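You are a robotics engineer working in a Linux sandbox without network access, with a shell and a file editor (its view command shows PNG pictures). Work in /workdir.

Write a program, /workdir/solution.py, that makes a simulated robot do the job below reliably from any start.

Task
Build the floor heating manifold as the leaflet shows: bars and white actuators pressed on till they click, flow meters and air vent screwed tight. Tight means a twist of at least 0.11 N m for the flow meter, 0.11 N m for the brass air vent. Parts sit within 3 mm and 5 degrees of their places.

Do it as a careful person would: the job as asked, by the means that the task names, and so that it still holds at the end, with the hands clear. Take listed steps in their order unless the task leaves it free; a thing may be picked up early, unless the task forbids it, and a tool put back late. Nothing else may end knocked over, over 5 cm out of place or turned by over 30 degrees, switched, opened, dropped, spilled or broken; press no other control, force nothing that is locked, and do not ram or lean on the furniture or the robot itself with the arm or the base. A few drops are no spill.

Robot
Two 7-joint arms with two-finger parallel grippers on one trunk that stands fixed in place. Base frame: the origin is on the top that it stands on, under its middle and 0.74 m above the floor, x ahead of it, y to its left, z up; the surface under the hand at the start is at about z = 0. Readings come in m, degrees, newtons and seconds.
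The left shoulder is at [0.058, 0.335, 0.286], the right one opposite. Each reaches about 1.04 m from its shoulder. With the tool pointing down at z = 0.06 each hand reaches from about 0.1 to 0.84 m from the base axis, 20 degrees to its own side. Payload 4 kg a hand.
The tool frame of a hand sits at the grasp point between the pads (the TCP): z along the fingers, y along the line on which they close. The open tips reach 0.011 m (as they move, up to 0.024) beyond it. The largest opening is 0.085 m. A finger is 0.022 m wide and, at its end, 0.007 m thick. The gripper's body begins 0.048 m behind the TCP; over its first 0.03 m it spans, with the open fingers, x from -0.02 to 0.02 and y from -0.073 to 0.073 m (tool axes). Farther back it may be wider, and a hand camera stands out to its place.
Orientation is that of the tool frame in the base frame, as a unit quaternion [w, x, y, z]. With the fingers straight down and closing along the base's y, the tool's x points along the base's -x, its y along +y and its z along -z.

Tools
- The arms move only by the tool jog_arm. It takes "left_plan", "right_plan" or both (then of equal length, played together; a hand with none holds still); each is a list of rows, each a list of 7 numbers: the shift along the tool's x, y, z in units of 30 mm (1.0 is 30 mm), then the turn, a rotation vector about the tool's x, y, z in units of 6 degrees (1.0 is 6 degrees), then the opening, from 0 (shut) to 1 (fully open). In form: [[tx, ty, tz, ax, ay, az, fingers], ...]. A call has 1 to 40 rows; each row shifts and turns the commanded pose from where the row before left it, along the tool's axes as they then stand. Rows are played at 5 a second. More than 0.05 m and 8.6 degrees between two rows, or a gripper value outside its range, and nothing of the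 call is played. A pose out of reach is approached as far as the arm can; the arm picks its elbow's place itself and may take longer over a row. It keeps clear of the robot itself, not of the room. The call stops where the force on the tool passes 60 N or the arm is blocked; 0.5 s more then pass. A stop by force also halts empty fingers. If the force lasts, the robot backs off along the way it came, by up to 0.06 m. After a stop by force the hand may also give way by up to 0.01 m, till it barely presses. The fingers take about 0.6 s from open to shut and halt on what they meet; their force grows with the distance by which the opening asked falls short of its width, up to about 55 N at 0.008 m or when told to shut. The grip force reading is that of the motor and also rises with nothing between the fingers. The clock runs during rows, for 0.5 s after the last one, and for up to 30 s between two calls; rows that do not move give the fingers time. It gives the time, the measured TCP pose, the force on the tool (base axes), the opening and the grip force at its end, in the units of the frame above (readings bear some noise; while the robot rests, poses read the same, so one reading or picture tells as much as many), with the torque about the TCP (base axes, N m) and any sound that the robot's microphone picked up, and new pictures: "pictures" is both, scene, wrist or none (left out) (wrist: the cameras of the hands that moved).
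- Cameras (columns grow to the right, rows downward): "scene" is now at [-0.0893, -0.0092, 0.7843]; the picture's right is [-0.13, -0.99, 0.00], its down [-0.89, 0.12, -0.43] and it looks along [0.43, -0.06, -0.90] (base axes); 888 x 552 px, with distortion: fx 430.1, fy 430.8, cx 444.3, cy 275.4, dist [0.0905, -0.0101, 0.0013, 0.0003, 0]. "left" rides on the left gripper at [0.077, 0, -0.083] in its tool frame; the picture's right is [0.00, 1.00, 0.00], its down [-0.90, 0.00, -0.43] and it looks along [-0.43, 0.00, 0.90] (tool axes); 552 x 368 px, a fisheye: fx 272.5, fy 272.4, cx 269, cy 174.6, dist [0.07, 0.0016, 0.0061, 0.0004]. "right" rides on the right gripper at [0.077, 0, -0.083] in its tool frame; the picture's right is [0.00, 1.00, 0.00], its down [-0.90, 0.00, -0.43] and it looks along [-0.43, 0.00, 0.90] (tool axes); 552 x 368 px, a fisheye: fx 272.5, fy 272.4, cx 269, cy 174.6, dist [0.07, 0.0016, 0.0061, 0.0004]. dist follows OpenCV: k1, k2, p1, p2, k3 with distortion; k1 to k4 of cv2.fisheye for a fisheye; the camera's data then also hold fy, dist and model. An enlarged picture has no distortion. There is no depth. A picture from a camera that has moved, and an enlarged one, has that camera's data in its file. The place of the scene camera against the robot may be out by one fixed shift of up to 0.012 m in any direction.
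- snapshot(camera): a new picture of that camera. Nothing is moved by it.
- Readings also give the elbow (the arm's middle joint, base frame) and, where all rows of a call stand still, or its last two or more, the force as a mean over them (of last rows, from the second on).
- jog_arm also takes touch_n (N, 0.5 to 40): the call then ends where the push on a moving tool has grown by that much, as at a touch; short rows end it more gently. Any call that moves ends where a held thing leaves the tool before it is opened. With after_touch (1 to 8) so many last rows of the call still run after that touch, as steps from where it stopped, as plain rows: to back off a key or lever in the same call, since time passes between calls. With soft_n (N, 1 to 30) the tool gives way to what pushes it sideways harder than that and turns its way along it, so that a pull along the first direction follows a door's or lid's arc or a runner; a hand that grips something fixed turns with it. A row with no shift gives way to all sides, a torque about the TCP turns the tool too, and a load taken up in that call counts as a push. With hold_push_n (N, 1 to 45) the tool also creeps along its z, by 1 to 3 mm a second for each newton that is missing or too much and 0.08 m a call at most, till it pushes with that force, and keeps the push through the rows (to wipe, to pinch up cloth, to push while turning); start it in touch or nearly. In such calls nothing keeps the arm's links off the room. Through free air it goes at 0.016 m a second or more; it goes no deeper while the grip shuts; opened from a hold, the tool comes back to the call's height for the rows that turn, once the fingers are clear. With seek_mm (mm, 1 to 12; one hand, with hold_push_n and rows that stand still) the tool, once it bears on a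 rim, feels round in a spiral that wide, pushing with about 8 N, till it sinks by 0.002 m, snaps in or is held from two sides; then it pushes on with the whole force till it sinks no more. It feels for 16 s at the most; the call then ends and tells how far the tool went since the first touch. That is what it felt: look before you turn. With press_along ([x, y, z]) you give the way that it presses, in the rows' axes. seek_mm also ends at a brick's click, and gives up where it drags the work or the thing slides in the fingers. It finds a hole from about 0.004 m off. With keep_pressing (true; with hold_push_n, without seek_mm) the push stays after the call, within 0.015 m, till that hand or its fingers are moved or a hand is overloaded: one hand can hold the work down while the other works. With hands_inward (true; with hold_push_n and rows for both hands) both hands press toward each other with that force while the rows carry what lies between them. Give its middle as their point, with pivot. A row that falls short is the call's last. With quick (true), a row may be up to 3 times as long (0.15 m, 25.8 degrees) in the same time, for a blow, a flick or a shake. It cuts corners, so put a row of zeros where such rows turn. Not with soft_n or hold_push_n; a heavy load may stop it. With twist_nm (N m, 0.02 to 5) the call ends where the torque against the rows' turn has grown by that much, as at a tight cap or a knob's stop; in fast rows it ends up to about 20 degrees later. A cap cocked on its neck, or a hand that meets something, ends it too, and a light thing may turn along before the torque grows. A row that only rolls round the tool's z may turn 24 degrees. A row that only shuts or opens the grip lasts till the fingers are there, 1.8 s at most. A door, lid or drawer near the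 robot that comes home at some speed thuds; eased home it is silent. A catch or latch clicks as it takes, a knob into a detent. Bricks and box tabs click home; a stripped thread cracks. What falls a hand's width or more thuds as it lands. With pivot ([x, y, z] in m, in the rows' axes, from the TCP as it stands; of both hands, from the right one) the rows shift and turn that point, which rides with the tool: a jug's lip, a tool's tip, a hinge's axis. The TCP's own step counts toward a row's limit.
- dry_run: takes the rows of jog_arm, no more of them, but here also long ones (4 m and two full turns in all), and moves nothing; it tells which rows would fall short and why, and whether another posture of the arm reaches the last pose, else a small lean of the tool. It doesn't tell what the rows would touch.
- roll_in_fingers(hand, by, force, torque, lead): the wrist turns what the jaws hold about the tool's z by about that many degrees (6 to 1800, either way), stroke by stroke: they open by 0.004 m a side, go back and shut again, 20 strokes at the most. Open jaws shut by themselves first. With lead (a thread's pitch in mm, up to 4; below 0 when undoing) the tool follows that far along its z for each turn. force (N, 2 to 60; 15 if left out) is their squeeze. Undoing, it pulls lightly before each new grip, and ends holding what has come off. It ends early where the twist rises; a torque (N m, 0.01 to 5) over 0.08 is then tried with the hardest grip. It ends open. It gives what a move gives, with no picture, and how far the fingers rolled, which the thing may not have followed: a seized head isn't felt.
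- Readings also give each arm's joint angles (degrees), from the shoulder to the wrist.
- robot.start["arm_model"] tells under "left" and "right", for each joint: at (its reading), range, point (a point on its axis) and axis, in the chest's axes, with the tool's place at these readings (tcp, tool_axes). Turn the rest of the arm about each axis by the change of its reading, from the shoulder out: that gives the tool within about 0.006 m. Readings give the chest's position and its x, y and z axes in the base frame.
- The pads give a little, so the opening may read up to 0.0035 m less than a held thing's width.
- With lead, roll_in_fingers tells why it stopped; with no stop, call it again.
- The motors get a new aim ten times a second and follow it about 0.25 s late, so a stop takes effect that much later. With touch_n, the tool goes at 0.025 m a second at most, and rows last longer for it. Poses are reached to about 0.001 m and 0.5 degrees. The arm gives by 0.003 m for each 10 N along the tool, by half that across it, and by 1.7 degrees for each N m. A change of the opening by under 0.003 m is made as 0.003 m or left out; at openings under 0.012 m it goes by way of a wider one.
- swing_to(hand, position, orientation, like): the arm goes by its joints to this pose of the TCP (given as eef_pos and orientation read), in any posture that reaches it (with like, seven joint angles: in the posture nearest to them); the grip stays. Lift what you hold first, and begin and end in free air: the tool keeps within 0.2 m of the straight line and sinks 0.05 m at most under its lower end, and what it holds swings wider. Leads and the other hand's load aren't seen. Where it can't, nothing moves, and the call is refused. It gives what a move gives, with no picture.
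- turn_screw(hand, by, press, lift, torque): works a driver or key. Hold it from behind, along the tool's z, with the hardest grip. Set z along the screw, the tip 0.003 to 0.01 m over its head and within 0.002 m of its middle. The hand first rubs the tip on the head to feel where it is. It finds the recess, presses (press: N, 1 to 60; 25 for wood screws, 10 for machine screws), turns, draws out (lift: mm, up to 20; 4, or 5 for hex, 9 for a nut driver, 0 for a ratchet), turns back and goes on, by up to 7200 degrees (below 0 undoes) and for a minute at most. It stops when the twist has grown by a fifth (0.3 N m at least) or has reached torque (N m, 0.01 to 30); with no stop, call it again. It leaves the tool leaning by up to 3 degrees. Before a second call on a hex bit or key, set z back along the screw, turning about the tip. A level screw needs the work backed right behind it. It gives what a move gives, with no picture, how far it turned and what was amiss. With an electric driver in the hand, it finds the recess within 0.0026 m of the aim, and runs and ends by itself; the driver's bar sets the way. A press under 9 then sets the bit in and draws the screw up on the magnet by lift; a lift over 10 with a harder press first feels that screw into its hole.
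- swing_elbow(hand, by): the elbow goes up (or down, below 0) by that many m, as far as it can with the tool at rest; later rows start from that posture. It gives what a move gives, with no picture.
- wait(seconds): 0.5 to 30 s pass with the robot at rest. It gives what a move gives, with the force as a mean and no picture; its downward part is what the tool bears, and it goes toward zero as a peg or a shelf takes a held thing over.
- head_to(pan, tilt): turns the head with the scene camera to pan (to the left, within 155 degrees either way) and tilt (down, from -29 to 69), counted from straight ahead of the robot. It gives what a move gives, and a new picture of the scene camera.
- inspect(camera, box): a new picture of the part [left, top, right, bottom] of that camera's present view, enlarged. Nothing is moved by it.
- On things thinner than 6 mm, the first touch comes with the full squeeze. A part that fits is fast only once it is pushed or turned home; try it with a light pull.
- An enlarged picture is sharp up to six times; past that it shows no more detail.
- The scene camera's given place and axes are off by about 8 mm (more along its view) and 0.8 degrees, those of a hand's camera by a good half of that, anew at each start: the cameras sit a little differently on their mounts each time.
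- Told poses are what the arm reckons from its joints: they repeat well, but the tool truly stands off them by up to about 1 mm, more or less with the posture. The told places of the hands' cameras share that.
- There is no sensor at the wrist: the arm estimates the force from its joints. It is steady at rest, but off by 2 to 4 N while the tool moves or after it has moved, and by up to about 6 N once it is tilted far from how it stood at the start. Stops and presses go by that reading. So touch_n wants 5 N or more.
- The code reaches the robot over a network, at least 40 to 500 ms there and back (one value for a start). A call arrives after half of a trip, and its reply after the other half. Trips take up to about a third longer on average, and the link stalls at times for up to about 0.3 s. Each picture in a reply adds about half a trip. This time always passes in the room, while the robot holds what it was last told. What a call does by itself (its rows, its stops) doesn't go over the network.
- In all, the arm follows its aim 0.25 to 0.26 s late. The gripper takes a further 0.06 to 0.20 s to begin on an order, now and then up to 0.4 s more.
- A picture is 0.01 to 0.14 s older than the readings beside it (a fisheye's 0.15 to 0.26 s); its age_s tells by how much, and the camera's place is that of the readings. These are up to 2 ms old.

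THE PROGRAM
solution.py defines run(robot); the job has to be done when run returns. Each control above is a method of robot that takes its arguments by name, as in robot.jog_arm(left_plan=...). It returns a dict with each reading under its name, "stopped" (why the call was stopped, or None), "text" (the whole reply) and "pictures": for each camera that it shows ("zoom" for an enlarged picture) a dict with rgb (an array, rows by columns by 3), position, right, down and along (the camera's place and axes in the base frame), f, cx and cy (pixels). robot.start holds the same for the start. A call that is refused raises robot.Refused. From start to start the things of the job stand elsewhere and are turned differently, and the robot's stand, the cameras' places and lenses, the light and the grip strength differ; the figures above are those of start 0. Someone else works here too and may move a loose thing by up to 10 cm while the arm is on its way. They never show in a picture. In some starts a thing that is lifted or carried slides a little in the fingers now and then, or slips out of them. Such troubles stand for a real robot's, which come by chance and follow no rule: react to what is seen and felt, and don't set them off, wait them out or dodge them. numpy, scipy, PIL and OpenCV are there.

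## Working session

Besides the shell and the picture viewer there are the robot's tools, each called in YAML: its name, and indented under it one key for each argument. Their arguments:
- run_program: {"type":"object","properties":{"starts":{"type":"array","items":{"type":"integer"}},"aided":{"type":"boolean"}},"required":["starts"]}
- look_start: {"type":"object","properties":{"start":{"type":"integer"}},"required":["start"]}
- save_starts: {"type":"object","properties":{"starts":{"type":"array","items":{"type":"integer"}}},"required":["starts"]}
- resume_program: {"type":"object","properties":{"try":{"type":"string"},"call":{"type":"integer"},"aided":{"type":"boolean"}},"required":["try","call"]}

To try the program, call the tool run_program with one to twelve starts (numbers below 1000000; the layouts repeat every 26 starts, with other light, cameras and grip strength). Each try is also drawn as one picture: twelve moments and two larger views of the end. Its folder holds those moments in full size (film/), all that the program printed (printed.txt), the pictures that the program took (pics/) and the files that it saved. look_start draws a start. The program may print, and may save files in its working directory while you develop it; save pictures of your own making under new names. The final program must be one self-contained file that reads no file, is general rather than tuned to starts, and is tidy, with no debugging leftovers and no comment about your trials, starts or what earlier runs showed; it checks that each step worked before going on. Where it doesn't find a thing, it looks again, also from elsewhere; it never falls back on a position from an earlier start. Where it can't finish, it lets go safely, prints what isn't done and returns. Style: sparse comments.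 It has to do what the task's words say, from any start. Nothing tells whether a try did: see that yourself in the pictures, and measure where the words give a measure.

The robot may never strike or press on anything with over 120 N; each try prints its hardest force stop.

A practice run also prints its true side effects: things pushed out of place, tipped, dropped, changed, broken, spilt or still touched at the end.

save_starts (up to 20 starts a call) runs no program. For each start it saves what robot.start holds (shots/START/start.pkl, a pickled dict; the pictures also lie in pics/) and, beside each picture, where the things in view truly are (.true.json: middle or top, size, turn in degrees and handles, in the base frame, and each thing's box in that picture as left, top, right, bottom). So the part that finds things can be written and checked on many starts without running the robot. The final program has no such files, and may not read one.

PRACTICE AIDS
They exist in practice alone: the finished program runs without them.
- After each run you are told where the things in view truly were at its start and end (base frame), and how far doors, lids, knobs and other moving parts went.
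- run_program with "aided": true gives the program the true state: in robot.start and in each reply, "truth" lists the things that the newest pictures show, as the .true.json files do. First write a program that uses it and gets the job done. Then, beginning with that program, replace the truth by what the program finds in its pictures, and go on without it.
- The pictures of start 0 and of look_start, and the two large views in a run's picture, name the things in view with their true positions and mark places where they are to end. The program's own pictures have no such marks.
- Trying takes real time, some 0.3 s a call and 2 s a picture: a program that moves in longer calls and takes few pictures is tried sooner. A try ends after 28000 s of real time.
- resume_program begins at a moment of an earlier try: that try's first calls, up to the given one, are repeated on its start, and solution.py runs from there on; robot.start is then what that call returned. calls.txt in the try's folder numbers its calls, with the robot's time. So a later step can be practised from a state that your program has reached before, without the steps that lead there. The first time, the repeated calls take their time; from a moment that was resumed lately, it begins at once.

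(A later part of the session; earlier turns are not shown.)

```bash
cd /workdir; cat dev/p7_job.py
```

```text
# ---------------------------------------------------------------- the work place

LOOKOUTS = [(0.3, 0), (0.25, -0.5), (0.25, 0.5), (0.1, -0.25), (0.1, 0.25), (0.5, -0.45), (0.5, 0.4), (0, -0.5), (0, 0.5)]


class Thing:
    """A loose part as last seen; close tells that a hand's camera saw it from near by."""

    def __init__(self, kind, T, score, close):
        self.kind, self.T, self.score, self.close = kind, T, score, close

    @property
    def middle(self):
        return apply(self.T, self.kind.middle)

    @property
    def upright(self):
        return self.T[2, 2] > 0.75

    @property
    def body(self):
        return self.kind.solids, self.T

    def overlaps(self, bodies, share=0):
        core = self.kind.middle + 0.6 * (self.kind.skin - self.kind.middle)
        return np.mean(clearance(apply(self.T, core)[:, None], 0, bodies) < 0) > share


class Bench:
    """What is known of the work place, and the ways to look at it and to move about in it."""

    def __init__(self, robot):
        self.link = Link(robot)
        self.hands = [Hand(self.link, side) for side in ('left', 'right')]
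        self.scene_correction = np.eye(4)
        self.edge = self.leaflet = self.board = self.lost = None
        self.fitted, self.loose, self.examined = [], [], []
        self.attempt = 0

    def other(self, hand):
        return self.hands[hand is self.hands[0]]

    @property
    def middle(self):
        """The y of the table's middle."""
        return self.edge - 0.625 if self.edge else self.board[1, 3]

    def mast(self):
        return mast_solids(self.link.state['head pan, tilt'][0]), np.eye(4)

    def manifold(self):
        return [] if self.board is None else [(BOARD.solids, self.board), *((kind.solids, self.board @ seat) for kind, seat in self.fitted)]

    def obstacles(self, without=None):
        wall = max((self.edge or 0) / MM + 60, 435)
        room = [Box(NONE, (680, 1000), (-1500, 1500), (0, 1500)), Box(NONE, (-1000, 1000), (wall, wall + 400), (0, 1500)),
                Box(NONE, (-220, 0), (-90, 90), (520, 900))]
        if self.leaflet is None:
            room.append(Box(NONE, (400, 700), (-700, 450), (0, 280)))
        leaflet = [] if self.leaflet is None else [(LEAFLET_HULL, self.leaflet)]
        return [(room, np.eye(4)), self.mast(), *leaflet, *self.manifold(), *(thing.body for thing in self.loose if thing is not without)]

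    def mover(self, hand, width=None, without=None, beside=None):
        """A planner for this hand, with the other one where it is, or as given."""
        other = self.other(hand)
        beside = [*other.bodies(), *other.load()] if beside is None else beside
        load = apply(hand.held, hand.kind.skin) if hand.kind else np.zeros((0, 3))
        return Mover(hand.arm, [*self.obstacles(without), *beside], hand.width if width is None else width, load)

    def aside(self, hand):
        """The bodies of the other arm when it is parked."""
        other = self.other(hand)
        return other.bodies(other.home)

    def ranked(self, hand, ways):
        """The ways in, as cost, goal index and posture, the best first; chance varies the choice after a failure."""
        index, Q, cost = ways
        cost = cost + hand.effort(Q) + 0.7 * self.attempt * RANDOM.random(index.max(initial=0) + 1)[index]
        return [(cost[k], index[k], Q[k]) for k in np.argsort(cost)]

    def travel(self, hand, ways):
        """Takes the arm to the best of the ranked postures that it finds a route to, and gives its goal's index."""
        found = self.mover(hand).first_route(hand.q, ways, 0.1 * self.attempt)
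        if not found:
            raise Trouble(f'no way was found for the {hand.side} hand')
        for waypoint in found[1]:
            # An actuator that slips at speed rolls off the table.
            (hand.creep if hand.kind is ACTUATOR else hand.swing)(waypoint)
        return found[0]

    def park(self, hand):
        if hand.home is None:
            goals = [pose([0.4, 0.32 * hand.sign, 0.66], frame(EX - EZ, -EY) @ turn(EZ, roll)) for roll in (0, -45, 45, -90, 90, 180)]
            self.travel(hand, self.ranked(hand, self.mover(hand).ways_in(goals, range(len(goals)))))
            hand.home = hand.q
        elif np.abs(hand.q - hand.home).max() > 20 or gap(hand.T, hand.arm.fk(hand.home))[0] > 0.02:
            self.travel(hand, [(0, 0, hand.home)])

    def view(self, hand=None, target=None, radius=0):
        """A new view from a hand's camera, or else from the scene camera."""
        picture = hand.picture(target, radius) if hand else self.link.call('snapshot', camera='scene')['pictures']['scene']
        robot = [self.mast()]
        for each in self.hands:
            arm, gripper = each.bodies()
            robot += [arm, (gripper[0][:2] + gripper[0][6:], gripper[1]) if each is hand else gripper]
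        view = View(picture, hand.correction if hand else self.scene_correction, robot)
        if self.board is not None:
            view.tell_brass_from([(BOARD.solids[:1], self.board)])
        return view

    def go_and_see(self, target, distance, hands=None, lean=0, heading=None, unlike=()):
        """Aims a hand's camera at the target from that far, and from another side than these views; gives that hand."""
        screens = [self.mast(), *self.manifold()[1:], *([(LEAFLET.solids, self.leaflet)] if self.leaflet is not None else [])]
        plans = []
        for hand in hands or self.hands:
            poses, leans, headings = map(np.array, zip(*viewpoints(target, hand.mount[:3, 3], distance)))
            costs = np.abs(leans - lean) / 25 + (0 if heading is None else np.abs((headings - heading + 180) % 360 - 180) / 15)
            eyes = carried(poses, hand.mount[None, :3, 3])[:, 0]
            costs += 4 * (cast(screens, target + 0.02 * EZ, unit(eyes - target))[0] < distance)
            costs += sum(3 * ramp(unit(eyes - target) @ unit(view.eye - target), 0.6, 0.95) for view in unlike)
            mover = self.mover(hand, beside=self.aside(hand))
            if ways := self.ranked(hand, mover.ways_in(poses, costs, most=30)):
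                plans.append((ways[0][0] + 2 * np.linalg.norm(hand.arm.shoulder - target), hand, mover, ways))
        for _, hand, mover, ways in sorted(plans, key=lambda plan: plan[0]):
            if mover.first_route(hand.q, ways, detours=0):
                self.park(self.other(hand))
                self.travel(hand, ways)
                return hand
        raise Trouble('there is no way to look there')

    def on_table(self, point):
        return -0.12 < point[0] < 0.72 and (self.edge is None or self.edge - 1.27 < point[1] < self.edge + 0.02)

    def on_board(self, point, margin=0):
        return (np.abs(apply(inverse(self.board), point)[:2]) < np.add([0.095, 0.15], margin)).all()

    def spot(self, view, kind, hidden):
        """Everything in the view that may be of this kind, the likeliest first."""
        found = []
        for colour, at in kind.spots:
            patches = blobs(view, (view.colours[colour] > 0.5) & ~hidden, apply(kind.rests[0], at)[2], kind.area)
            for uv, point in [(uv, point) for uv, point in zip(patches, view.at_height(patches, 0.03)) if self.on_table(point)][:8]:
                score, T = recognise(view, kind, colour, at, uv, 0.012 * (kind in PARTS and self.on_board(point)))
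                if T is not None:
                    found.append(Thing(kind, T, score, view.pixel(point) < 0.75 * MM + kind.size / 400))
        return sorted(found, key=lambda thing: -thing.score)

    def observe(self, view):
        """Brings the list of loose parts up to date with the view, and gives the view back."""
        fixed = [*self.manifold(), (LEAFLET.solids, self.leaflet), *(body for hand in self.hands for body in hand.load())]
        hidden = view.cover([*view.robot, *fixed[1:], (BOARD.solids[3:], self.board)], 2 * MM)
        unseen = [thing for thing in self.loose if rate(view, thing.kind, thing.T, fixed)[1] < 0.7]
        hidden |= view.cover([thing.body for thing in unseen if thing.close], 3 * MM)
        seen = []
        for group in ((RED_BAR, BLUE_BAR), (METER,), (ACTUATOR, VENT)):
            wanted = [kind for kind in group if self.missing(kind)]
            for thing in sorted((thing for kind in wanted for thing in self.spot(view, kind, hidden)), key=lambda thing: -thing.score):
                # From afar, the shine of the steel on the board looks much like a white part.
                least = max(LEAST[thing.kind], 0.4 - 0.02 * self.attempt if thing.close else 0.42 * self.on_board(thing.middle, 0.01))
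                if thing.score > least and not thing.overlaps([*fixed, *(other.body for other in seen)]):
                    thing.close &= rate(view, thing.kind, thing.T)[1] > 0.7
                    seen.append(thing)
            hidden |= view.cover([thing.body for thing in seen], 3 * MM)
        self.loose = seen + [thing for thing in unseen if not thing.overlaps([other.body for other in seen])]
        return view

    def strays(self, view, kind):
        """Patches in the view that may be of this kind and that nothing known accounts for."""
        colour = kind.spots[0][0]
        masks, alike = [view.colours[colour] > 0.5], (colour,)
        fixed = [*view.robot, (LEAFLET.solids, self.leaflet)]
        known = [*self.manifold(), *(thing.body for thing in self.loose if thing.kind is not kind or thing.close)]
        if colour == WHITE:
            # In the shade on the board, white is known only by not being wood; upside down, a part shows hardly any.
            masks[0] |= view.cover([(BOARD.solids[:1], self.board)], -4 * MM) & (view.colours[WOOD] < 0.2)
            masks.append(view.relief(view.cover([*fixed, *known], 5 * MM)))
            alike = WHITE, STEEL, GLASS, GREY, RED, BLUE, DARK, HOLE
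        known = [([solid for solid in solids if solid.colour % SHADE in alike], T) for solids, T in known]
        hidden = view.cover([*fixed, *known], 3 * MM)
        spots = np.vstack([blobs(view, mask & ~hidden, 0.03, kind.area) for mask in masks])
        return [uv for uv, point in zip(spots, view.at_height(spots, 0.03)) if self.on_table(point) and point[0] > 0]

    def missing(self, kind):
        return sum(each is kind for each, _ in STEPS) - sum(each is kind for each, _ in self.fitted)

    def locate(self, view, kind, leniency=0):
        """The pose of the board or the leaflet in the view."""
        found = self.spot(view, kind, view.cover(view.robot, 0))
        if not found or found[0].score < LEAST[kind] - leniency - 0.03 * self.attempt:
            raise Trouble(f'the {kind.name} is not to be seen')
        return found[0].T

    def calibrate(self, hand, first):
        """Works out how the hand's camera truly sits, and the board's place, from four sides."""
        views, seen, hand.correction = [], [], np.eye(4)
        for heading, distance in ((0, 0.33), (90, 0.21), (180, 0.21), (-90, 0.33)):
            middle = apply(self.board, BOARD.middle)
            self.go_and_see(middle, distance, [hand], 20, heading)
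            views.append(self.view(hand, middle, 0.6 * distance))
            seen.append(self.locate(views[-1], BOARD, 0.15))
            if first and len(seen) == 1:
                self.board, self.leaflet = seen[0], seen[0] @ inverse(self.board) @ self.leaflet
        # An offset of the camera turns with the hand, which tells it from an error in the board's place.
        effects = np.vstack([np.hstack([np.eye(2), -view.T[:2, :2]]) for view in views])
        x, y, *offset = np.linalg.lstsq(effects, np.ravel([T[:2, 3] for T in seen]), rcond=None)[0]
        for view in views:
            view.T = view.T @ pose([*offset, 0])
        T, doubt = (pose([x, y, 0], self.board[:3, :3]), 10) if first else (self.board, 1)
        for reaches in ([12, 9, 6, 4], [6, 4, 2.5, 1.5, 1], [2.5, 1.5, 1]):
            T = fit(views, BOARD, T, [doubt, doubt, 0, 0, 0, doubt / 5], reaches, lens=[4, 4, 4, 0.5, 0.5, 0.5])
        if min(rate(view, BOARD, T)[0] for view in views) < LEAST[BOARD]:
            raise Trouble(f'the views of the {hand.side} camera do not agree on the board')
        self.board, hand.correction = T, inverse(views[0].told) @ views[0].T

    def set_up(self):
        self.edge = left_edge(self.view()) or self.edge
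        for hand in self.hands:
            hand.line(shifted(hand.T, max(0, 0.41 - hand.T[2, 3]) * EZ))
        for hand in self.hands:
            self.park(hand)
        self.link.call('head_to', pan=(0, -8, 8)[self.attempt % 3], tilt=62 - 2 * self.attempt)
        scene = self.view()
        self.edge = left_edge(scene) or self.edge
        self.board = rough = self.locate(scene, BOARD)
        self.leaflet = self.locate(scene, LEAFLET)
        for hand in self.hands:
            self.calibrate(hand, hand is self.hands[0])
        self.park(self.hands[1])
        scene = self.view()
        scene.T = self.board @ inverse(rough) @ scene.T
        fit([scene], BOARD, self.board, np.zeros(6), [10, 6, 4, 3], lens=[8, 8, 8, 0.6, 0.6, 0.6])
        self.scene_correction = inverse(scene.told) @ scene.T
        self.edge, self.leaflet = left_edge(scene) or self.edge, self.locate(scene, LEAFLET)
        self.observe(scene)

    def look_over(self, place=None, distance=0.4):
        """Observes the place with a hand's camera, or else the whole table with the scene camera; gives that view."""
        if place is not None:
            with contextlib.suppress(Trouble):
                return self.observe(self.view(self.go_and_see(place, distance)))
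        for hand in self.hands:
            self.park(hand)
        return self.observe(self.view())

    def examine(self, kind, point, guess=None):
        """The part near the point, which may lie askew, as views from three sides have it; or None."""
        views, reach, found = [], 2 * kind.size + 0.02, [(0, None)]
        for lean in (0, 38, 38):
            views.append(self.view(self.go_and_see(point, 0.17 + 0.7 * reach, lean=lean, unlike=views), point, reach))
        if guess is not None:
            T = fit(views, kind, guess, [3, 3, 0, 0, 0, 3], [5, 3, 2, 1.2], self.manifold())
            found.append((rate_all(views, kind, T, self.manifold()) + 0.02, T))
        for k, view in enumerate(views):
            for uv in sorted(self.strays(view, kind), key=lambda uv: np.linalg.norm(uv - view.project(point)))[:3]:
                if max(score for score, _ in found) < 0.65:
                    found.append(recognise_askew(views[k:] + views[:k], kind, uv, self.manifold()))
        score, T = max(found, key=lambda item: item[0])
        if score < max(LEAST[kind] + 0.05, 0.42) or Thing(kind, T, score, True).overlaps(self.manifold(), 0.1):
            return None
        self.loose = [thing for thing in self.loose if not thing.overlaps([(kind.solids, T)])] + [Thing(kind, T, score, True)]
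        return self.loose[-1]

    def follow_up(self, view, kind):
        """A part of that kind behind one of the stray patches in the view, or None."""
< truncated lines 267-489 >
        for total, k, goal in ways[:150:2]:
            if k not in found and len(found) < 8:
                q = giver.arm.track(Q[[k]], poses[k], 12)[0][0]
                mover = self.mover(taker, opening, beside=[*giver.bodies(q), (giver.kind.solids, poses[k] @ giver.held)])
                if mover.gaps(np.array([goal])).min() > TRANSIT and mover.first_route(taker.home, [(0, 0, goal)], detours=0):
                    found[k] = total, 0, q
        return list(found.values())

    def hand_over(self, giver):
        """Passes the part to the other hand, which takes it from its top; gives that hand, or None if it cannot be done."""
        taker, kind = self.other(giver), giver.kind
        opening = kind.top_width + 16 * MM
        offers = [offer for B, cost in takings(kind, giver.held)[:2] for offer in self.offers(giver, B, cost, opening)]
        if not offers:
            return None
        self.park(taker)
        self.travel(giver, sorted(offers, key=lambda offer: offer[0]))
        self.check_held(giver)
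        choices = takings(kind, giver.held)
        goals = np.array([giver.T @ B for B, _ in choices]).reshape(-1, 4, 4)
        taker.fingers(opening)
        ways = self.mover(taker, beside=giver.bodies()).ways_in(goals, [cost for _, cost in choices], -0.09 * goals[:, None, :3, 2])
        grasp = inverse(giver.held) @ choices[self.travel(taker, self.ranked(taker, ways))][0]
        taker.mark()
        taker.line(giver.T @ giver.held @ grasp @ pose(-0.045 * EZ))
        before = giver.held
        self.check_held(giver, [self.view(taker, apply(giver.T @ giver.held, kind.middle), kind.size + 0.02)])
        if apart(kind, before, giver.held) > (5 * MM if kind.spins else 10 * MM):
            raise Trouble(f'the {kind.name} has slid in the fingers')
        G = giver.T @ giver.held @ grasp
        taker.line(G @ pose(-0.03 * EZ))
        if taker.touch(G, 10) and gap(taker.T, G)[0] > 3 * MM:
            raise Trouble(f'the hands met over the {kind.name}')
        giver.check_load()
        held = inverse(grasp)
        taker.take(kind, pose(held[:3, 3], frame(held[:3, 2], EY)) if kind.spins else held, [kind.top_width], True)
        taker.trail.clear()
        giver.mark(-0.07 * giver.T[:3, 2])
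        giver.let_go(14 * MM)
        giver.back_out()
        self.park(giver)
        return taker

    def ways_down(self, hand):
        """Tool poses that lay the held part on the table, well away from other things and within the reach of both hands,
        and the ranked ways to them."""
        choices = itertools.product(layings(hand.kind, hand.held, hand.width), range(0, 360, 30), self.free_places(0, 0.1)[0])
        goals, costs = map(np.array, zip(*((pose(point) @ turned(EZ, yaw) @ G, cost + (point[1] / 0.25) ** 2)
                                           for (G, cost), yaw, point in choices)))
        bodies = [*self.obstacles(), *(body for each in self.hands for body in each.bodies(each.home))]
        rooms = clearance(carried(goals @ hand.held, hand.kind.skin[::13]), 0, bodies, 0.07)
        goals, costs = goals[rooms > 0.015], (costs - 50 * rooms)[rooms > 0.015]
        mover = self.mover(hand, hand.width + 12 * MM)
        return goals, self.ranked(hand, mover.ways_in(shifted(goals, 2 * MM * EZ), costs, from_above(goals)))

    def put_down(self, hand):
        self.park(self.other(hand))
        goals, ways = self.ways_down(hand)
        G = goals[self.travel(hand, ways)]
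        hand.mark()
        hand.line(shifted(G, 0.03 * EZ))
        self.lower(hand, G)

    def lower(self, hand, G):
        """Lets the held part down towards that pose of the tool till it rests, and lets go of it."""
        hand.mark()
        hand.touch(shifted(G, -4 * MM * EZ), 7)
        self.loose.append(Thing(hand.kind, G @ hand.held, 2, False))
        hand.let_go(12 * MM)
        hand.back_out()

    def ways_to_seat(self, hand, kind, held, seat):
        """The poses that the part may take on its seat, and the ranked ways of this hand to bring it there."""
        seats = [seat @ turned(EZ, a) for a in (range(0, 360, 30) if kind.spins else [0])]
        goals = [self.board @ each @ inverse(held) for each in seats]
        mover = Mover(hand.arm, [*self.obstacles(), *self.aside(hand)], kind.top_width + 10 * MM, apply(held, kind.skin))
        return seats, self.ranked(hand, mover.ways_in(goals, np.zeros(len(goals)), [0.07 * EZ, HOVER * EZ], 180 * (kind in SCREWED)))

    def fetch(self, kind, seat):
        """A hand that holds a part of that kind from its top and can reach the seat."""
        if self.holder() and self.attempt % 3 == 2:
            self.put_down(self.holder())
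        if not self.holder():
            self.check_board()
        costs = [min((way[0] for G, _ in fitting_grasps(kind, [EY])[:2] for way in self.ways_to_seat(hand, kind, inverse(G), seat)[1]),
                     default=np.inf) for hand in self.hands]
        fitters = [hand for hand, cost in zip(self.hands, costs) if cost < min(costs) + 1.5]
        for _ in range(4):
            hand = self.holder() or self.grip(self.find(kind), fitters)
            hand.back_out()
            if abs(hand.held[1, 2 * kind.spins]) < 0.1:
                self.check_held(hand)
                if not hand.ready and self.other(hand) in fitters:
                    hand = self.hand_over(hand) or hand
                if hand.ready and self.ways_to_seat(hand, kind, hand.held, seat)[1]:
                    return hand
            self.put_down(hand)
        raise Trouble(f'the {kind.name} cannot be taken in a way that suits its fitting')

    def refit_board(self, view, others=()):
        """The board's pose as this view has it, by all that is built on it."""
        whole = Kind('manifold', [solid for solids, T in self.manifold() for solid in moved(solids, inverse(self.board) @ T)], [], [], 0, 4)
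        return fit([view], whole, self.board, [1.5, 1.5, 1, 0.1, 0.1, 0.3], [3, 2, 1.2, 0.8], [*others, *(thing.body for thing in self.loose)])

    def set_on(self, hand, seat):
        """Lowers the part onto its seat till it touches, and gives the seat's pose as the hand's camera has it."""
        kind = hand.kind
        seats, ways = self.ways_to_seat(hand, kind, hand.held, seat)
        self.park(self.other(hand))
        self.at_seat, self.rolled, self.tight, self.link.clicked = True, 0, False, False
        seat = seats[self.travel(hand, ways)]
        hand.mark()
        self.check_held(hand)
        target = self.board @ seat
        for _ in range(4):
            hand.line(shifted(target, HOVER * EZ) @ inverse(hand.held))
            view = self.check_held(hand)
            target = self.refit_board(view, hand.load()) @ seat
            if apart(kind, hand.T @ hand.held, shifted(target, HOVER * EZ)) < (2 if kind.spins else 5) * MM:
                break
        # After a failure, a thread is tried a little to one side.
        aside = 0.4 * self.attempt * (kind in SCREWED) * RANDOM.uniform(-1, 1, 2)
        G = shifted(target, np.append(aside, REST[kind]) * MM) @ inverse(hand.held)
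        hand.line(shifted(G, 8 * MM * EZ), 0.01)
        hand.touch(shifted(G, -7 * MM * EZ), 8)
        if self.height(hand, target) > REST[kind] + 3:
            hand.hold(15, seek_mm=4)
            hand.relax()
        if self.height(hand, target) > REST[kind] + (4 if kind.spins else 11):
            raise Trouble(f'the {kind.name} stands {self.height(hand, target):.0f} mm over its seat')
        return target

    @staticmethod
    def height(hand, target):
        return ((hand.T @ hand.held)[2, 3] - target[2, 3]) / MM

    def press(self, hand):
        """Presses down till there is a click, and tells whether there was one."""
        if not self.link.clicked:
            hand.hold(45)
        for _ in range(14):
            if not self.link.clicked and hand.reading('wrist_force')[2] < 54:
                hand.play([shifted(hand.T, -2 * MM * EZ)])
        hand.relax()
        return self.link.clicked

    def press_again(self, seat):
        """Presses with shut fingers on whatever stands highest over the seat."""
        points = np.vstack([apply(each, kind.skin) for kind, each in self.fitted])
        top = points[np.linalg.norm(points[:, :2] - seat[:2, 3], axis=1) < 0.02, 2].max()
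        goals = [self.board @ pose([*seat[:2, 3], top + tips(0) + 8 * MM], frame(-EZ, turn(EZ, a) @ EY)) for a in range(0, 360, 45)]
        hand = min(self.hands, key=lambda hand: abs(np.linalg.norm((hand.arm.shoulder - goals[0][:3, 3])[:2]) - 0.45))
        self.park(self.other(hand))
        hand.fingers(0)
        G = goals[self.travel(hand, self.ranked(hand, self.mover(hand).ways_in(goals, np.zeros(len(goals)), [0.05 * EZ])))]
        hand.mark()
        hand.touch(shifted(G, -14 * MM * EZ), 8)
        self.link.clicked = False
        self.press(hand)
        hand.back_out()

    def make_good(self):
        """If a part has been heard to pop out since it was pressed on, presses them all home again till it clicks."""
        pressed = [seat for kind, seat in self.fitted if kind not in SCREWED]
        for seat in pressed:
            if self.link.clicks < len(pressed):
                self.press_again(seat)
        self.link.clicks = len(pressed)

    def start_thread(self, hand, target):
        """Gives the held part its first turn about its own axis, tries it with a light pull, and sets the open hand true over it."""
        start = hand.T
        axis = pose((start @ hand.held)[:3, 3])
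        hand.play([axis @ turned(EZ, -a) @ inverse(axis) @ start for a in range(7, 141, 7)], hold_push_n=8)
        hand.relax()
        height = hand.T[2, 3]
        hand.play([shifted(hand.T, 3 * MM * EZ)])
        if hand.T[2, 3] > height + 1.2 * MM:
            raise Trouble(f'the thread of the {hand.kind.name} has not caught')
        hand.relax()
        hand.let_go(9 * MM)
        hand.line(pose([*target[:2, 3], height + 2 * MM], frame(-EZ, start[:3, 1])))

    def roll(self, hand, by, **options):
        """Rolls the part in the fingers, and tells whether it held the torque asked for."""
        hand.kind = None
        reply = self.link.call('roll_in_fingers', hand=hand.side, by=by, lead=np.copysign(2, by), force=25, **options)
        hand.opening = hand.width
        if hand.width < 0.01:
            raise Trouble('the fingers found nothing to turn')
        self.rolled += np.copysign(reply['fingers rolled'], by)
        return 'torque asked for' in str(reply['stopped'])

    def tighten(self, hand, kind):
        """Screws the part on till it holds the torque at the end of its thread; where it jams sooner, it is eased back."""
        for _ in range(6):
            if self.roll(hand, 720, torque=0.2):
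                self.tight = self.rolled > 750
                if self.tight:
                    return
                self.roll(hand, -120)
        raise Trouble(f'the {kind.name} does not come tight')

    def on_seat(self, kind, seat):
        """The part that a hand's camera sees standing on that seat, or None."""
        middle = apply(self.board @ seat, kind.middle)
        view = self.view(self.go_and_see(middle, 0.25, lean=38), middle, kind.size + 0.08)
        view.T = self.board @ inverse(self.refit_board(view)) @ view.T
        fits = [fit([view], kind, shifted(self.board @ seat, lift * MM * EZ), [0.7, 0.7, 3, 1, 1, 0.5], [4, 3, 2, 1.2, 0.8], self.manifold())
                for lift in (0, REST[kind])]
        score, T = max(((rate(view, kind, T, self.manifold())[0], T) for T in fits), key=lambda item: item[0])
        lift = np.clip((T - self.board @ seat)[2, 3], 0, REST[kind] * MM)
        return Thing(kind, shifted(self.board @ seat, lift * EZ), score, True) if score > 0.45 else None

    def fasten(self, kind, seat):
        """Brings a part onto the seat, or takes up the one that was left loose there, and makes it fast."""
        standing = self.on_seat(kind, seat) if self.at_seat and not self.holder() else None
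        if standing:
            hand = self.grip(standing, self.hands, 180 * (kind in SCREWED))
        else:
            hand = self.fetch(kind, seat)
            target = self.set_on(hand, seat)
            if kind in SCREWED:
                self.start_thread(hand, target)
        hand.trail.clear()
        hand.mark(0.075 * EZ)
        if kind in SCREWED:
            self.tighten(hand, kind)
        elif not self.press(hand):
            raise Trouble(f'the {kind.name} did not click')
        hand.let_go(11 * MM)
        hand.back_out()

    def is_fast(self, kind):
        return self.at_seat and (self.tight if kind in SCREWED else self.link.clicked)

    def build(self):
        """Does the next step."""
        kind, seat = STEPS[len(self.fitted)]
        if not self.is_fast(kind):
            self.fasten(kind, seat)
        if not self.is_fast(kind):
            raise Trouble(f'the {kind.name} came loose again')
        self.fitted.append((kind, seat))
        self.at_seat = False

    def recover(self):
        """Opens the hands that carry nothing, and brings both into free air."""
        for hand in sorted(self.hands, key=lambda hand: bool(hand.kind)):
            if not hand.kind and hand.opening == 0:
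                hand.let_go(11 * MM)
            hand.back_out()

    def persist(self, name, step, tries):
        """Tries a step till it works, and tells whether it did. A slip does not count against the way that was tried."""
        self.attempt = 0
        for _ in range(3 * tries):
            try:
                self.recover()
                step()
                return True
            except Dropped as slip:
                print(f'{name}: {slip}')
                self.lost = slip.place
            except (Trouble, ValueError, ArithmeticError, IndexError, cv2.error) as trouble:
                print(f'{name}: {trouble}')
                self.attempt += getattr(trouble, 'weight', 1)
                if self.attempt >= tries:
                    break
        return False

    def finish(self):
        for hand in self.hands:
            if hand.kind and self.attempt < 2:
                self.put_down(hand)
            elif hand.kind:
                self.lower(hand, shifted(hand.T, -apply(hand.T @ hand.held, hand.kind.skin)[:, 2].min() * EZ))
        for hand in self.hands:
            self.park(hand)


def run(robot):
    job = Job(robot)
    if job.persist('looking round', job.set_up, 4):
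        for kind, _ in STEPS:
            if not (job.persist(kind.name, job.build, 8) and job.persist('pressing home again', job.make_good, 3)):
                break
    job.persist('clearing the hands', job.finish, 4)
    left = [kind.name for kind, _ in STEPS[len(job.fitted):]]
    if job.link.clicks < sum(kind not in SCREWED for kind, _ in job.fitted):
        left.append('a part that has popped out again')
    print('Not fitted: ' + ', '.join(left) if left else 'The manifold is built.')
```

```bash
cd /workdir; sed -n 262,495p dev/p7_job.py
```

```text
        self.loose = [thing for thing in self.loose if not thing.overlaps([(kind.solids, T)])] + [Thing(kind, T, score, True)]
        return self.loose[-1]

    def follow_up(self, view, kind):
        """A part of that kind behind one of the stray patches in the view, or None."""
        points, most = [view.at_height(uv, 0.03) for uv in self.strays(view, kind)], len(self.examined) + 2
        for point in sorted(points, key=lambda point: np.linalg.norm(point - self.board[:3, 3])):
            if len(self.examined) < most and all(np.linalg.norm(point - other) > 0.04 for other in self.examined):
                self.examined.append(point)
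                with contextlib.suppress(Trouble):
                    if thing := self.examine(kind, point):
                        return thing
        return None

    def confirm(self, thing, heading):
        """The part as it is seen from near by, or None if it is not there."""
        self.loose.remove(thing)
        hand = self.go_and_see(thing.middle, 0.2 + thing.kind.size, heading=heading)
        for radius in (0.06, 0.14):
            view = self.observe(self.view(hand, thing.middle, thing.kind.size + radius))
            near = {np.linalg.norm(each.middle - thing.middle): each for each in self.loose if each.kind is thing.kind and each.close}
            if near and min(near) < radius + 0.04:
                thing = near[min(near)]
                if thing.score < 0.58:
                    thing.close = False
                    with contextlib.suppress(Trouble):
                        return self.examine(thing.kind, thing.middle, thing.T) or thing
                return thing
        return self.follow_up(view, thing.kind)

    def check_board(self):
        """Looks closely at whatever seemed from afar to lie on the board, where it would be in the way."""
        for thing in [thing for thing in self.loose if not thing.close and self.on_board(thing.middle, 0.01)]:
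            if thing in self.loose:
                with contextlib.suppress(Trouble):
                    self.confirm(thing, None)

    def find(self, kind):
        """A loose part of that kind, freshly seen from near by. It looks from ever more places till there is one."""
        view, self.examined = None, []
        if self.lost is not None:
            known, place, self.lost = [thing.middle for thing in self.loose], self.lost * [1, 1, 0], None
            view = self.look_over(place, 0.33)
            new = [thing for thing in self.loose if thing.kind is kind and all(np.linalg.norm(thing.middle - point) > 0.02 for point in known)]
            for thing in new:
                thing.score += 1
            if not new and (thing := self.follow_up(view, kind)):
                return thing
        places = [np.array([x, self.middle + y, 0]) for x, y in LOOKOUTS]
        for place in [None, *places, None, None]:
            for heading in (None, *RANDOM.uniform(0, 360, 3)):
                if things := [thing for thing in self.loose if thing.kind is kind]:
                    thing = max(things, key=lambda thing: thing.score + 0.15 * thing.close + 0.2 * self.attempt * RANDOM.random())
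                    if thing := self.confirm(thing, heading):
                        return thing
            if view and (thing := self.follow_up(view, kind)):
                return thing
            view = self.look_over(place)
        raise Missing(f'no {kind.name} is to be found')


# ---------------------------------------------------------------- the job

def seat(row, along, height):
    return pose([row * 0.047, -along * MM, height * MM], turn(EZ, -90))


STEPS = [(RED_BAR, seat(1, 0, 51)), (BLUE_BAR, seat(-1, 0, 51)), *((METER, seat(1, x, 66.5)) for x in (-50, 0, 50)),
         (VENT, seat(1, 102, 66.5)), *((ACTUATOR, seat(-1, x, 66)) for x in (-50, 0, 50))]
LEAST = {BOARD: 0.33, LEAFLET: 0.37, RED_BAR: 0.45, BLUE_BAR: 0.45, METER: 0.42, VENT: 0.45, ACTUATOR: 0.25}
SCREWED = (METER, VENT)
HOVER = 0.035
REST = {RED_BAR: 1.5, BLUE_BAR: 1.5, METER: 7.5, VENT: 7.5, ACTUATOR: 2}


def from_above(goals):
    """The vias of a way in that comes along the fingers and ends as steeply as it can with the part between them."""
    ups = [unit(EZ - G[2, 1] * G[:3, 1]) for G in goals]
    return np.array([[0.035 * up - 0.075 * G[:3, 2], 0.03 * up] for G, up in zip(goals, ups)]).reshape(-1, 2, 3)


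class Job(Bench):
    """Of the part of the present step: whether it has been at its seat, how far it was rolled there, and whether it came tight."""

    at_seat, rolled, tight = False, 0, False

    def holder(self):
        return next((hand for hand in self.hands if hand.kind), None)

    def check_held(self, hand, more=()):
        """Measures where the part sits in the fingers, with the hand's own camera and any further views."""
        kind, tool = hand.kind, hand.T
        T, axes = tool @ hand.held, tool[:3, :3]
        views = [self.view(hand, apply(T, kind.middle), kind.size + 0.045), *more]
        pivot, down = tool @ pose(EZ * (tips(hand.width) - 0.012)), unit(axes[2, 1] * axes[:, 1] - EZ)
        tilts = range(-64, 65, 4) if more else range(-16, 17, 4)
        slid = [pivot @ turned(EY, tilt) @ inverse(pivot) @ shifted(T, by * MM * down) for tilt in tilts for by in (0, 6)]
        starts = [T]
        for view in views:
            offsets = grid(7.5, 1.5, unit(np.cross(axes[:, 1], pivot[:3, 3] - view.eye)), axes[:, 1] / 6)
            starts += [start for _, start in search([view], kind, slid, offsets, 1.5 * MM, view.robot, best=1)]
        kept = fit(views, kind, T, [1.2, 0.6, 1.2, 0.4, 1.5, 0.4], [2.5, 1.5, 1, 0.8], axes=axes)

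        def merit(found):
            # Seen from its end, a part has few edges to bear it out.
            edges = [sum(len(outline(kind.solids, each, view.eye, kind.step)[0]) for view in views) for each in (found, T)]
            score = np.mean([rate(view, kind, found)[0] for view in views]) * min(1, edges[0] / edges[1]) ** 0.7
            return score - 0.25 * min(apart(kind, found, T) / kind.size, 0.5) + 0.03 * (found is kept)

        T = max([kept, *(fit(views, kind, start, [4, 0.7, 4, 0.5, 4, 0.5], [4, 3, 2, 1.2, 0.8], axes=axes) for start in starts)], key=merit)
        if merit(T) < 0.15:
            raise Trouble(f'the {kind.name} cannot be made out in the fingers')
        hand.held = inverse(tool) @ T
        return views[0]

    def approach(self, hand, thing, grasp, vias):
        """Goes in by the vias, following the part with the camera."""
        for via in vias:
            hand.line(shifted(thing.T @ grasp, via))
            hand.mark()
            view = self.view(hand, thing.middle, thing.kind.size + 0.03)
            if rate(view, thing.kind, thing.T, self.manifold())[1] < 0.2:
                continue
            T = fit([view], thing.kind, thing.T, [3, 3, 0, 0, 0, 3], [5, 3, 2, 1.2], self.manifold())
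            if rate(view, thing.kind, T, self.manifold())[0] < 0.7 * LEAST[thing.kind] or apart(thing.kind, T, thing.T) > 8 * MM:
                thing.close = False
                raise Trouble(f'the {thing.kind.name} is not where it was')
            thing.T = T

    def plan_grip(self, thing, choices, roll, fitters):
        """For each hand and opening that allow some of the choices: the cost, the hand, these choices and their ways in."""
        plans = []
        for hand, opening in itertools.product(self.hands, {choice[2] for choice in choices}):
            some = [choice for choice in choices if choice[2] == opening]
            goals, costs = [choice[0] for choice in some], [choice[3] for choice in some]
            mover = self.mover(hand, opening, thing, self.aside(hand))
            if ways := self.ranked(hand, mover.ways_in(goals, costs, from_above(goals), roll)):
                detour = 0 if (hand if thing.upright else self.other(hand)) in fitters else 5
                plans.append((ways[0][0] + np.linalg.norm(hand.arm.shoulder - thing.middle) + detour, hand, some, ways))
        return plans

    def shove(self, thing, bodies):
        """Slides the part to a roomier place with shut fingers, if there is a way."""
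        choices = pushes(thing.kind, thing.T, bodies)
        goals, costs = [shifted(G, shift) for G, shift, _ in choices], [cost for _, _, cost in choices]
        vias = np.array([[-shift - 0.11 * G[:3, 2], -shift, -shift * 2 / 3, -shift / 3] for G, shift, _ in choices]).reshape(-1, 4, 3)
        for hand in sorted(self.hands, key=lambda hand: np.linalg.norm(hand.arm.shoulder - thing.middle)):
            ways = self.ranked(hand, self.mover(hand, 0, thing, self.aside(hand)).ways_in(goals, costs, vias))
            if self.mover(hand, 0, beside=self.aside(hand)).first_route(hand.q, ways):
                self.park(self.other(hand))
                hand.fingers(0)
                G, shift, _ = choices[self.travel(hand, ways)]
                for goal in (G, shifted(G, shift)):
                    hand.mark()
                    if hand.touch(goal, 14):
                        break
                thing.T, thing.close = shifted(thing.T, (hand.T - G)[:3, 3] * [1, 1, 0]), False
                return hand.back_out()

    def grip(self, thing, fitters, roll=0):
        """Shuts a hand on the part where it lies, if possible so that it gets to one of the fitters, and gives that hand."""
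        kind, bodies = thing.kind, [*self.obstacles(thing), *(foot_body(hand.arm) for hand in self.hands)]
        handy = handy_grasps(kind, thing.T, bodies)
        plans = self.plan_grip(thing, handy, roll, fitters)
        if thing in self.loose and all(plan[0] > 6 for plan in plans):
            plans += self.plan_grip(thing, spare_grasps(kind, thing.T, bodies), roll, self.hands)
        if self.attempt % 3 == 2 and thing in self.loose:
            plans = [plan for plan in plans if plan[0] < 11]
        for _, hand, some, ways in sorted(plans, key=lambda plan: plan[0]):
            if self.mover(hand, some[0][2], beside=self.aside(hand)).first_route(hand.q, ways):
                break
        else:
            if thing in self.loose:
                self.shove(thing, bodies)
            raise Trouble(f'there was no way to grip the {kind.name}')
        self.park(self.other(hand))
        hand.fingers(some[0][2])
        G, width, _, _ = some[self.travel(hand, ways)]
        grasp, spare = inverse(thing.T) @ G, not any(G is choice[0] for choice in handy)
        self.approach(hand, thing, grasp, from_above([G])[0])
        G = thing.T @ grasp
        if hand.touch(G, 10) and gap(hand.T, G)[0] > 3 * MM:
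            raise Trouble(f'the fingers met something over the {kind.name}')
        hand.take(kind, inverse(grasp), [width, kind.width, kind.top_width] if spare else [width], thing.upright and not spare)
        if thing in self.loose:
            self.loose.remove(thing)
            if self.on_board(thing.middle, 0.01):
                self.lift_out(hand, thing)
        places = np.linspace(hand.trail[-1], hand.trail[0], 9)
        free = self.mover(hand).tool_gaps(np.array([pose(place, G[:3, :3]) for place in places])).min(0) > TRANSIT
        hand.trail[0] = places[free.argmax() if free.any() else -1]
        return hand

    def lift_out(self, hand, thing):
        """Moves a part that was gripped on the board out from under the bars, and lifts it gently. If it catches, it is let go."""
        hand.relax()
        start, shifts, (far, near) = hand.T, grid(12, 2), from_above([hand.T])[0]
        points = np.vstack([apply(start, hand_points(round(hand.width / MM))[0][::2]), apply(thing.T, thing.kind.skin)])
        swept = np.vstack([points + rise for rise in (near / 3, near * 2 / 3, near, far)])
        merits = clearance(swept + shifts[:, None], 0, self.manifold(), 8 * MM) - 0.1 * np.linalg.norm(shifts, axis=1)
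        hand.touch(shifted(start, shifts[merits.argmax()] + MM * EZ), 8, 1.5 * MM)
        hand.trail = [hand.T[:3, 3] + far, hand.T[:3, 3] + near]
        if hand.touch(shifted(hand.T, near), 10, 1.5 * MM):
            thing.close = False
            self.loose.append(thing)
            hand.let_go(5 * MM)
            raise Trouble(f'the {thing.kind.name} is caught')
        hand.trail[-1] = hand.T[:3, 3]

    def free_places(self, height, room):
        """Places over the table with their costs; the dearest are those over the board."""
        points = np.array([(x, y, height) for x in (0.22, 0.28, 0.34) for y in self.middle + np.arange(-0.45, 0.46, 0.05)])
        outside = np.abs(apply(inverse(self.board), points)[:, 1]) - 0.15
        return points, 2.5 * ramp(outside, room, 0) + (points[:, 1] / 0.3) ** 2

    def offers(self, giver, B, cost, opening):
        """Postures in which the giver can hold the part out to the other hand, whose tool is to come to B, with costs."""
        taker = self.other(giver)
        places = [(point, extra + (z - 0.11) / 0.04 + np.linalg.norm(point - giver.T[:3, 3]))
                  for z in (0.11, 0.14, 0.2, 0.26) for point, extra in zip(*self.free_places(z, 0.06))]
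        poses, costs = map(np.array, zip(*sorted(meetings(B, taker.sign, places), key=lambda item: item[1])[:500]))
        costs += sum(4 * ramp(hand_gap(each, opening, self.manifold()), 20 * MM, 0) for each in (poses, poses @ B))
        index, Q, totals = self.mover(giver, beside=self.aside(giver)).ways_in(poses, costs + cost, -0.07 * poses[:, None, :3, 2], most=160)
        totals += giver.effort(Q)
        best = list({index[k]: k for k in np.argsort(-totals)}.values())
        poses, Q, goals = poses[index[best]], Q[best], poses[index[best]] @ B
        ways = self.ranked(taker, self.mover(taker, opening, beside=[]).ways_in(goals, totals[best], -0.09 * goals[:, None, :3, 2]))
        found = {}
        for total, k, goal in ways[:150:2]:
            if k not in found and len(found) < 8:
                q = giver.arm.track(Q[[k]], poses[k], 12)[0][0]
                mover = self.mover(taker, opening, beside=[*giver.bodies(q), (giver.kind.solids, poses[k] @ giver.held)])
                if mover.gaps(np.array([goal])).min() > TRANSIT and mover.first_route(taker.home, [(0, 0, goal)], detours=0):
                    found[k] = total, 0, q
```

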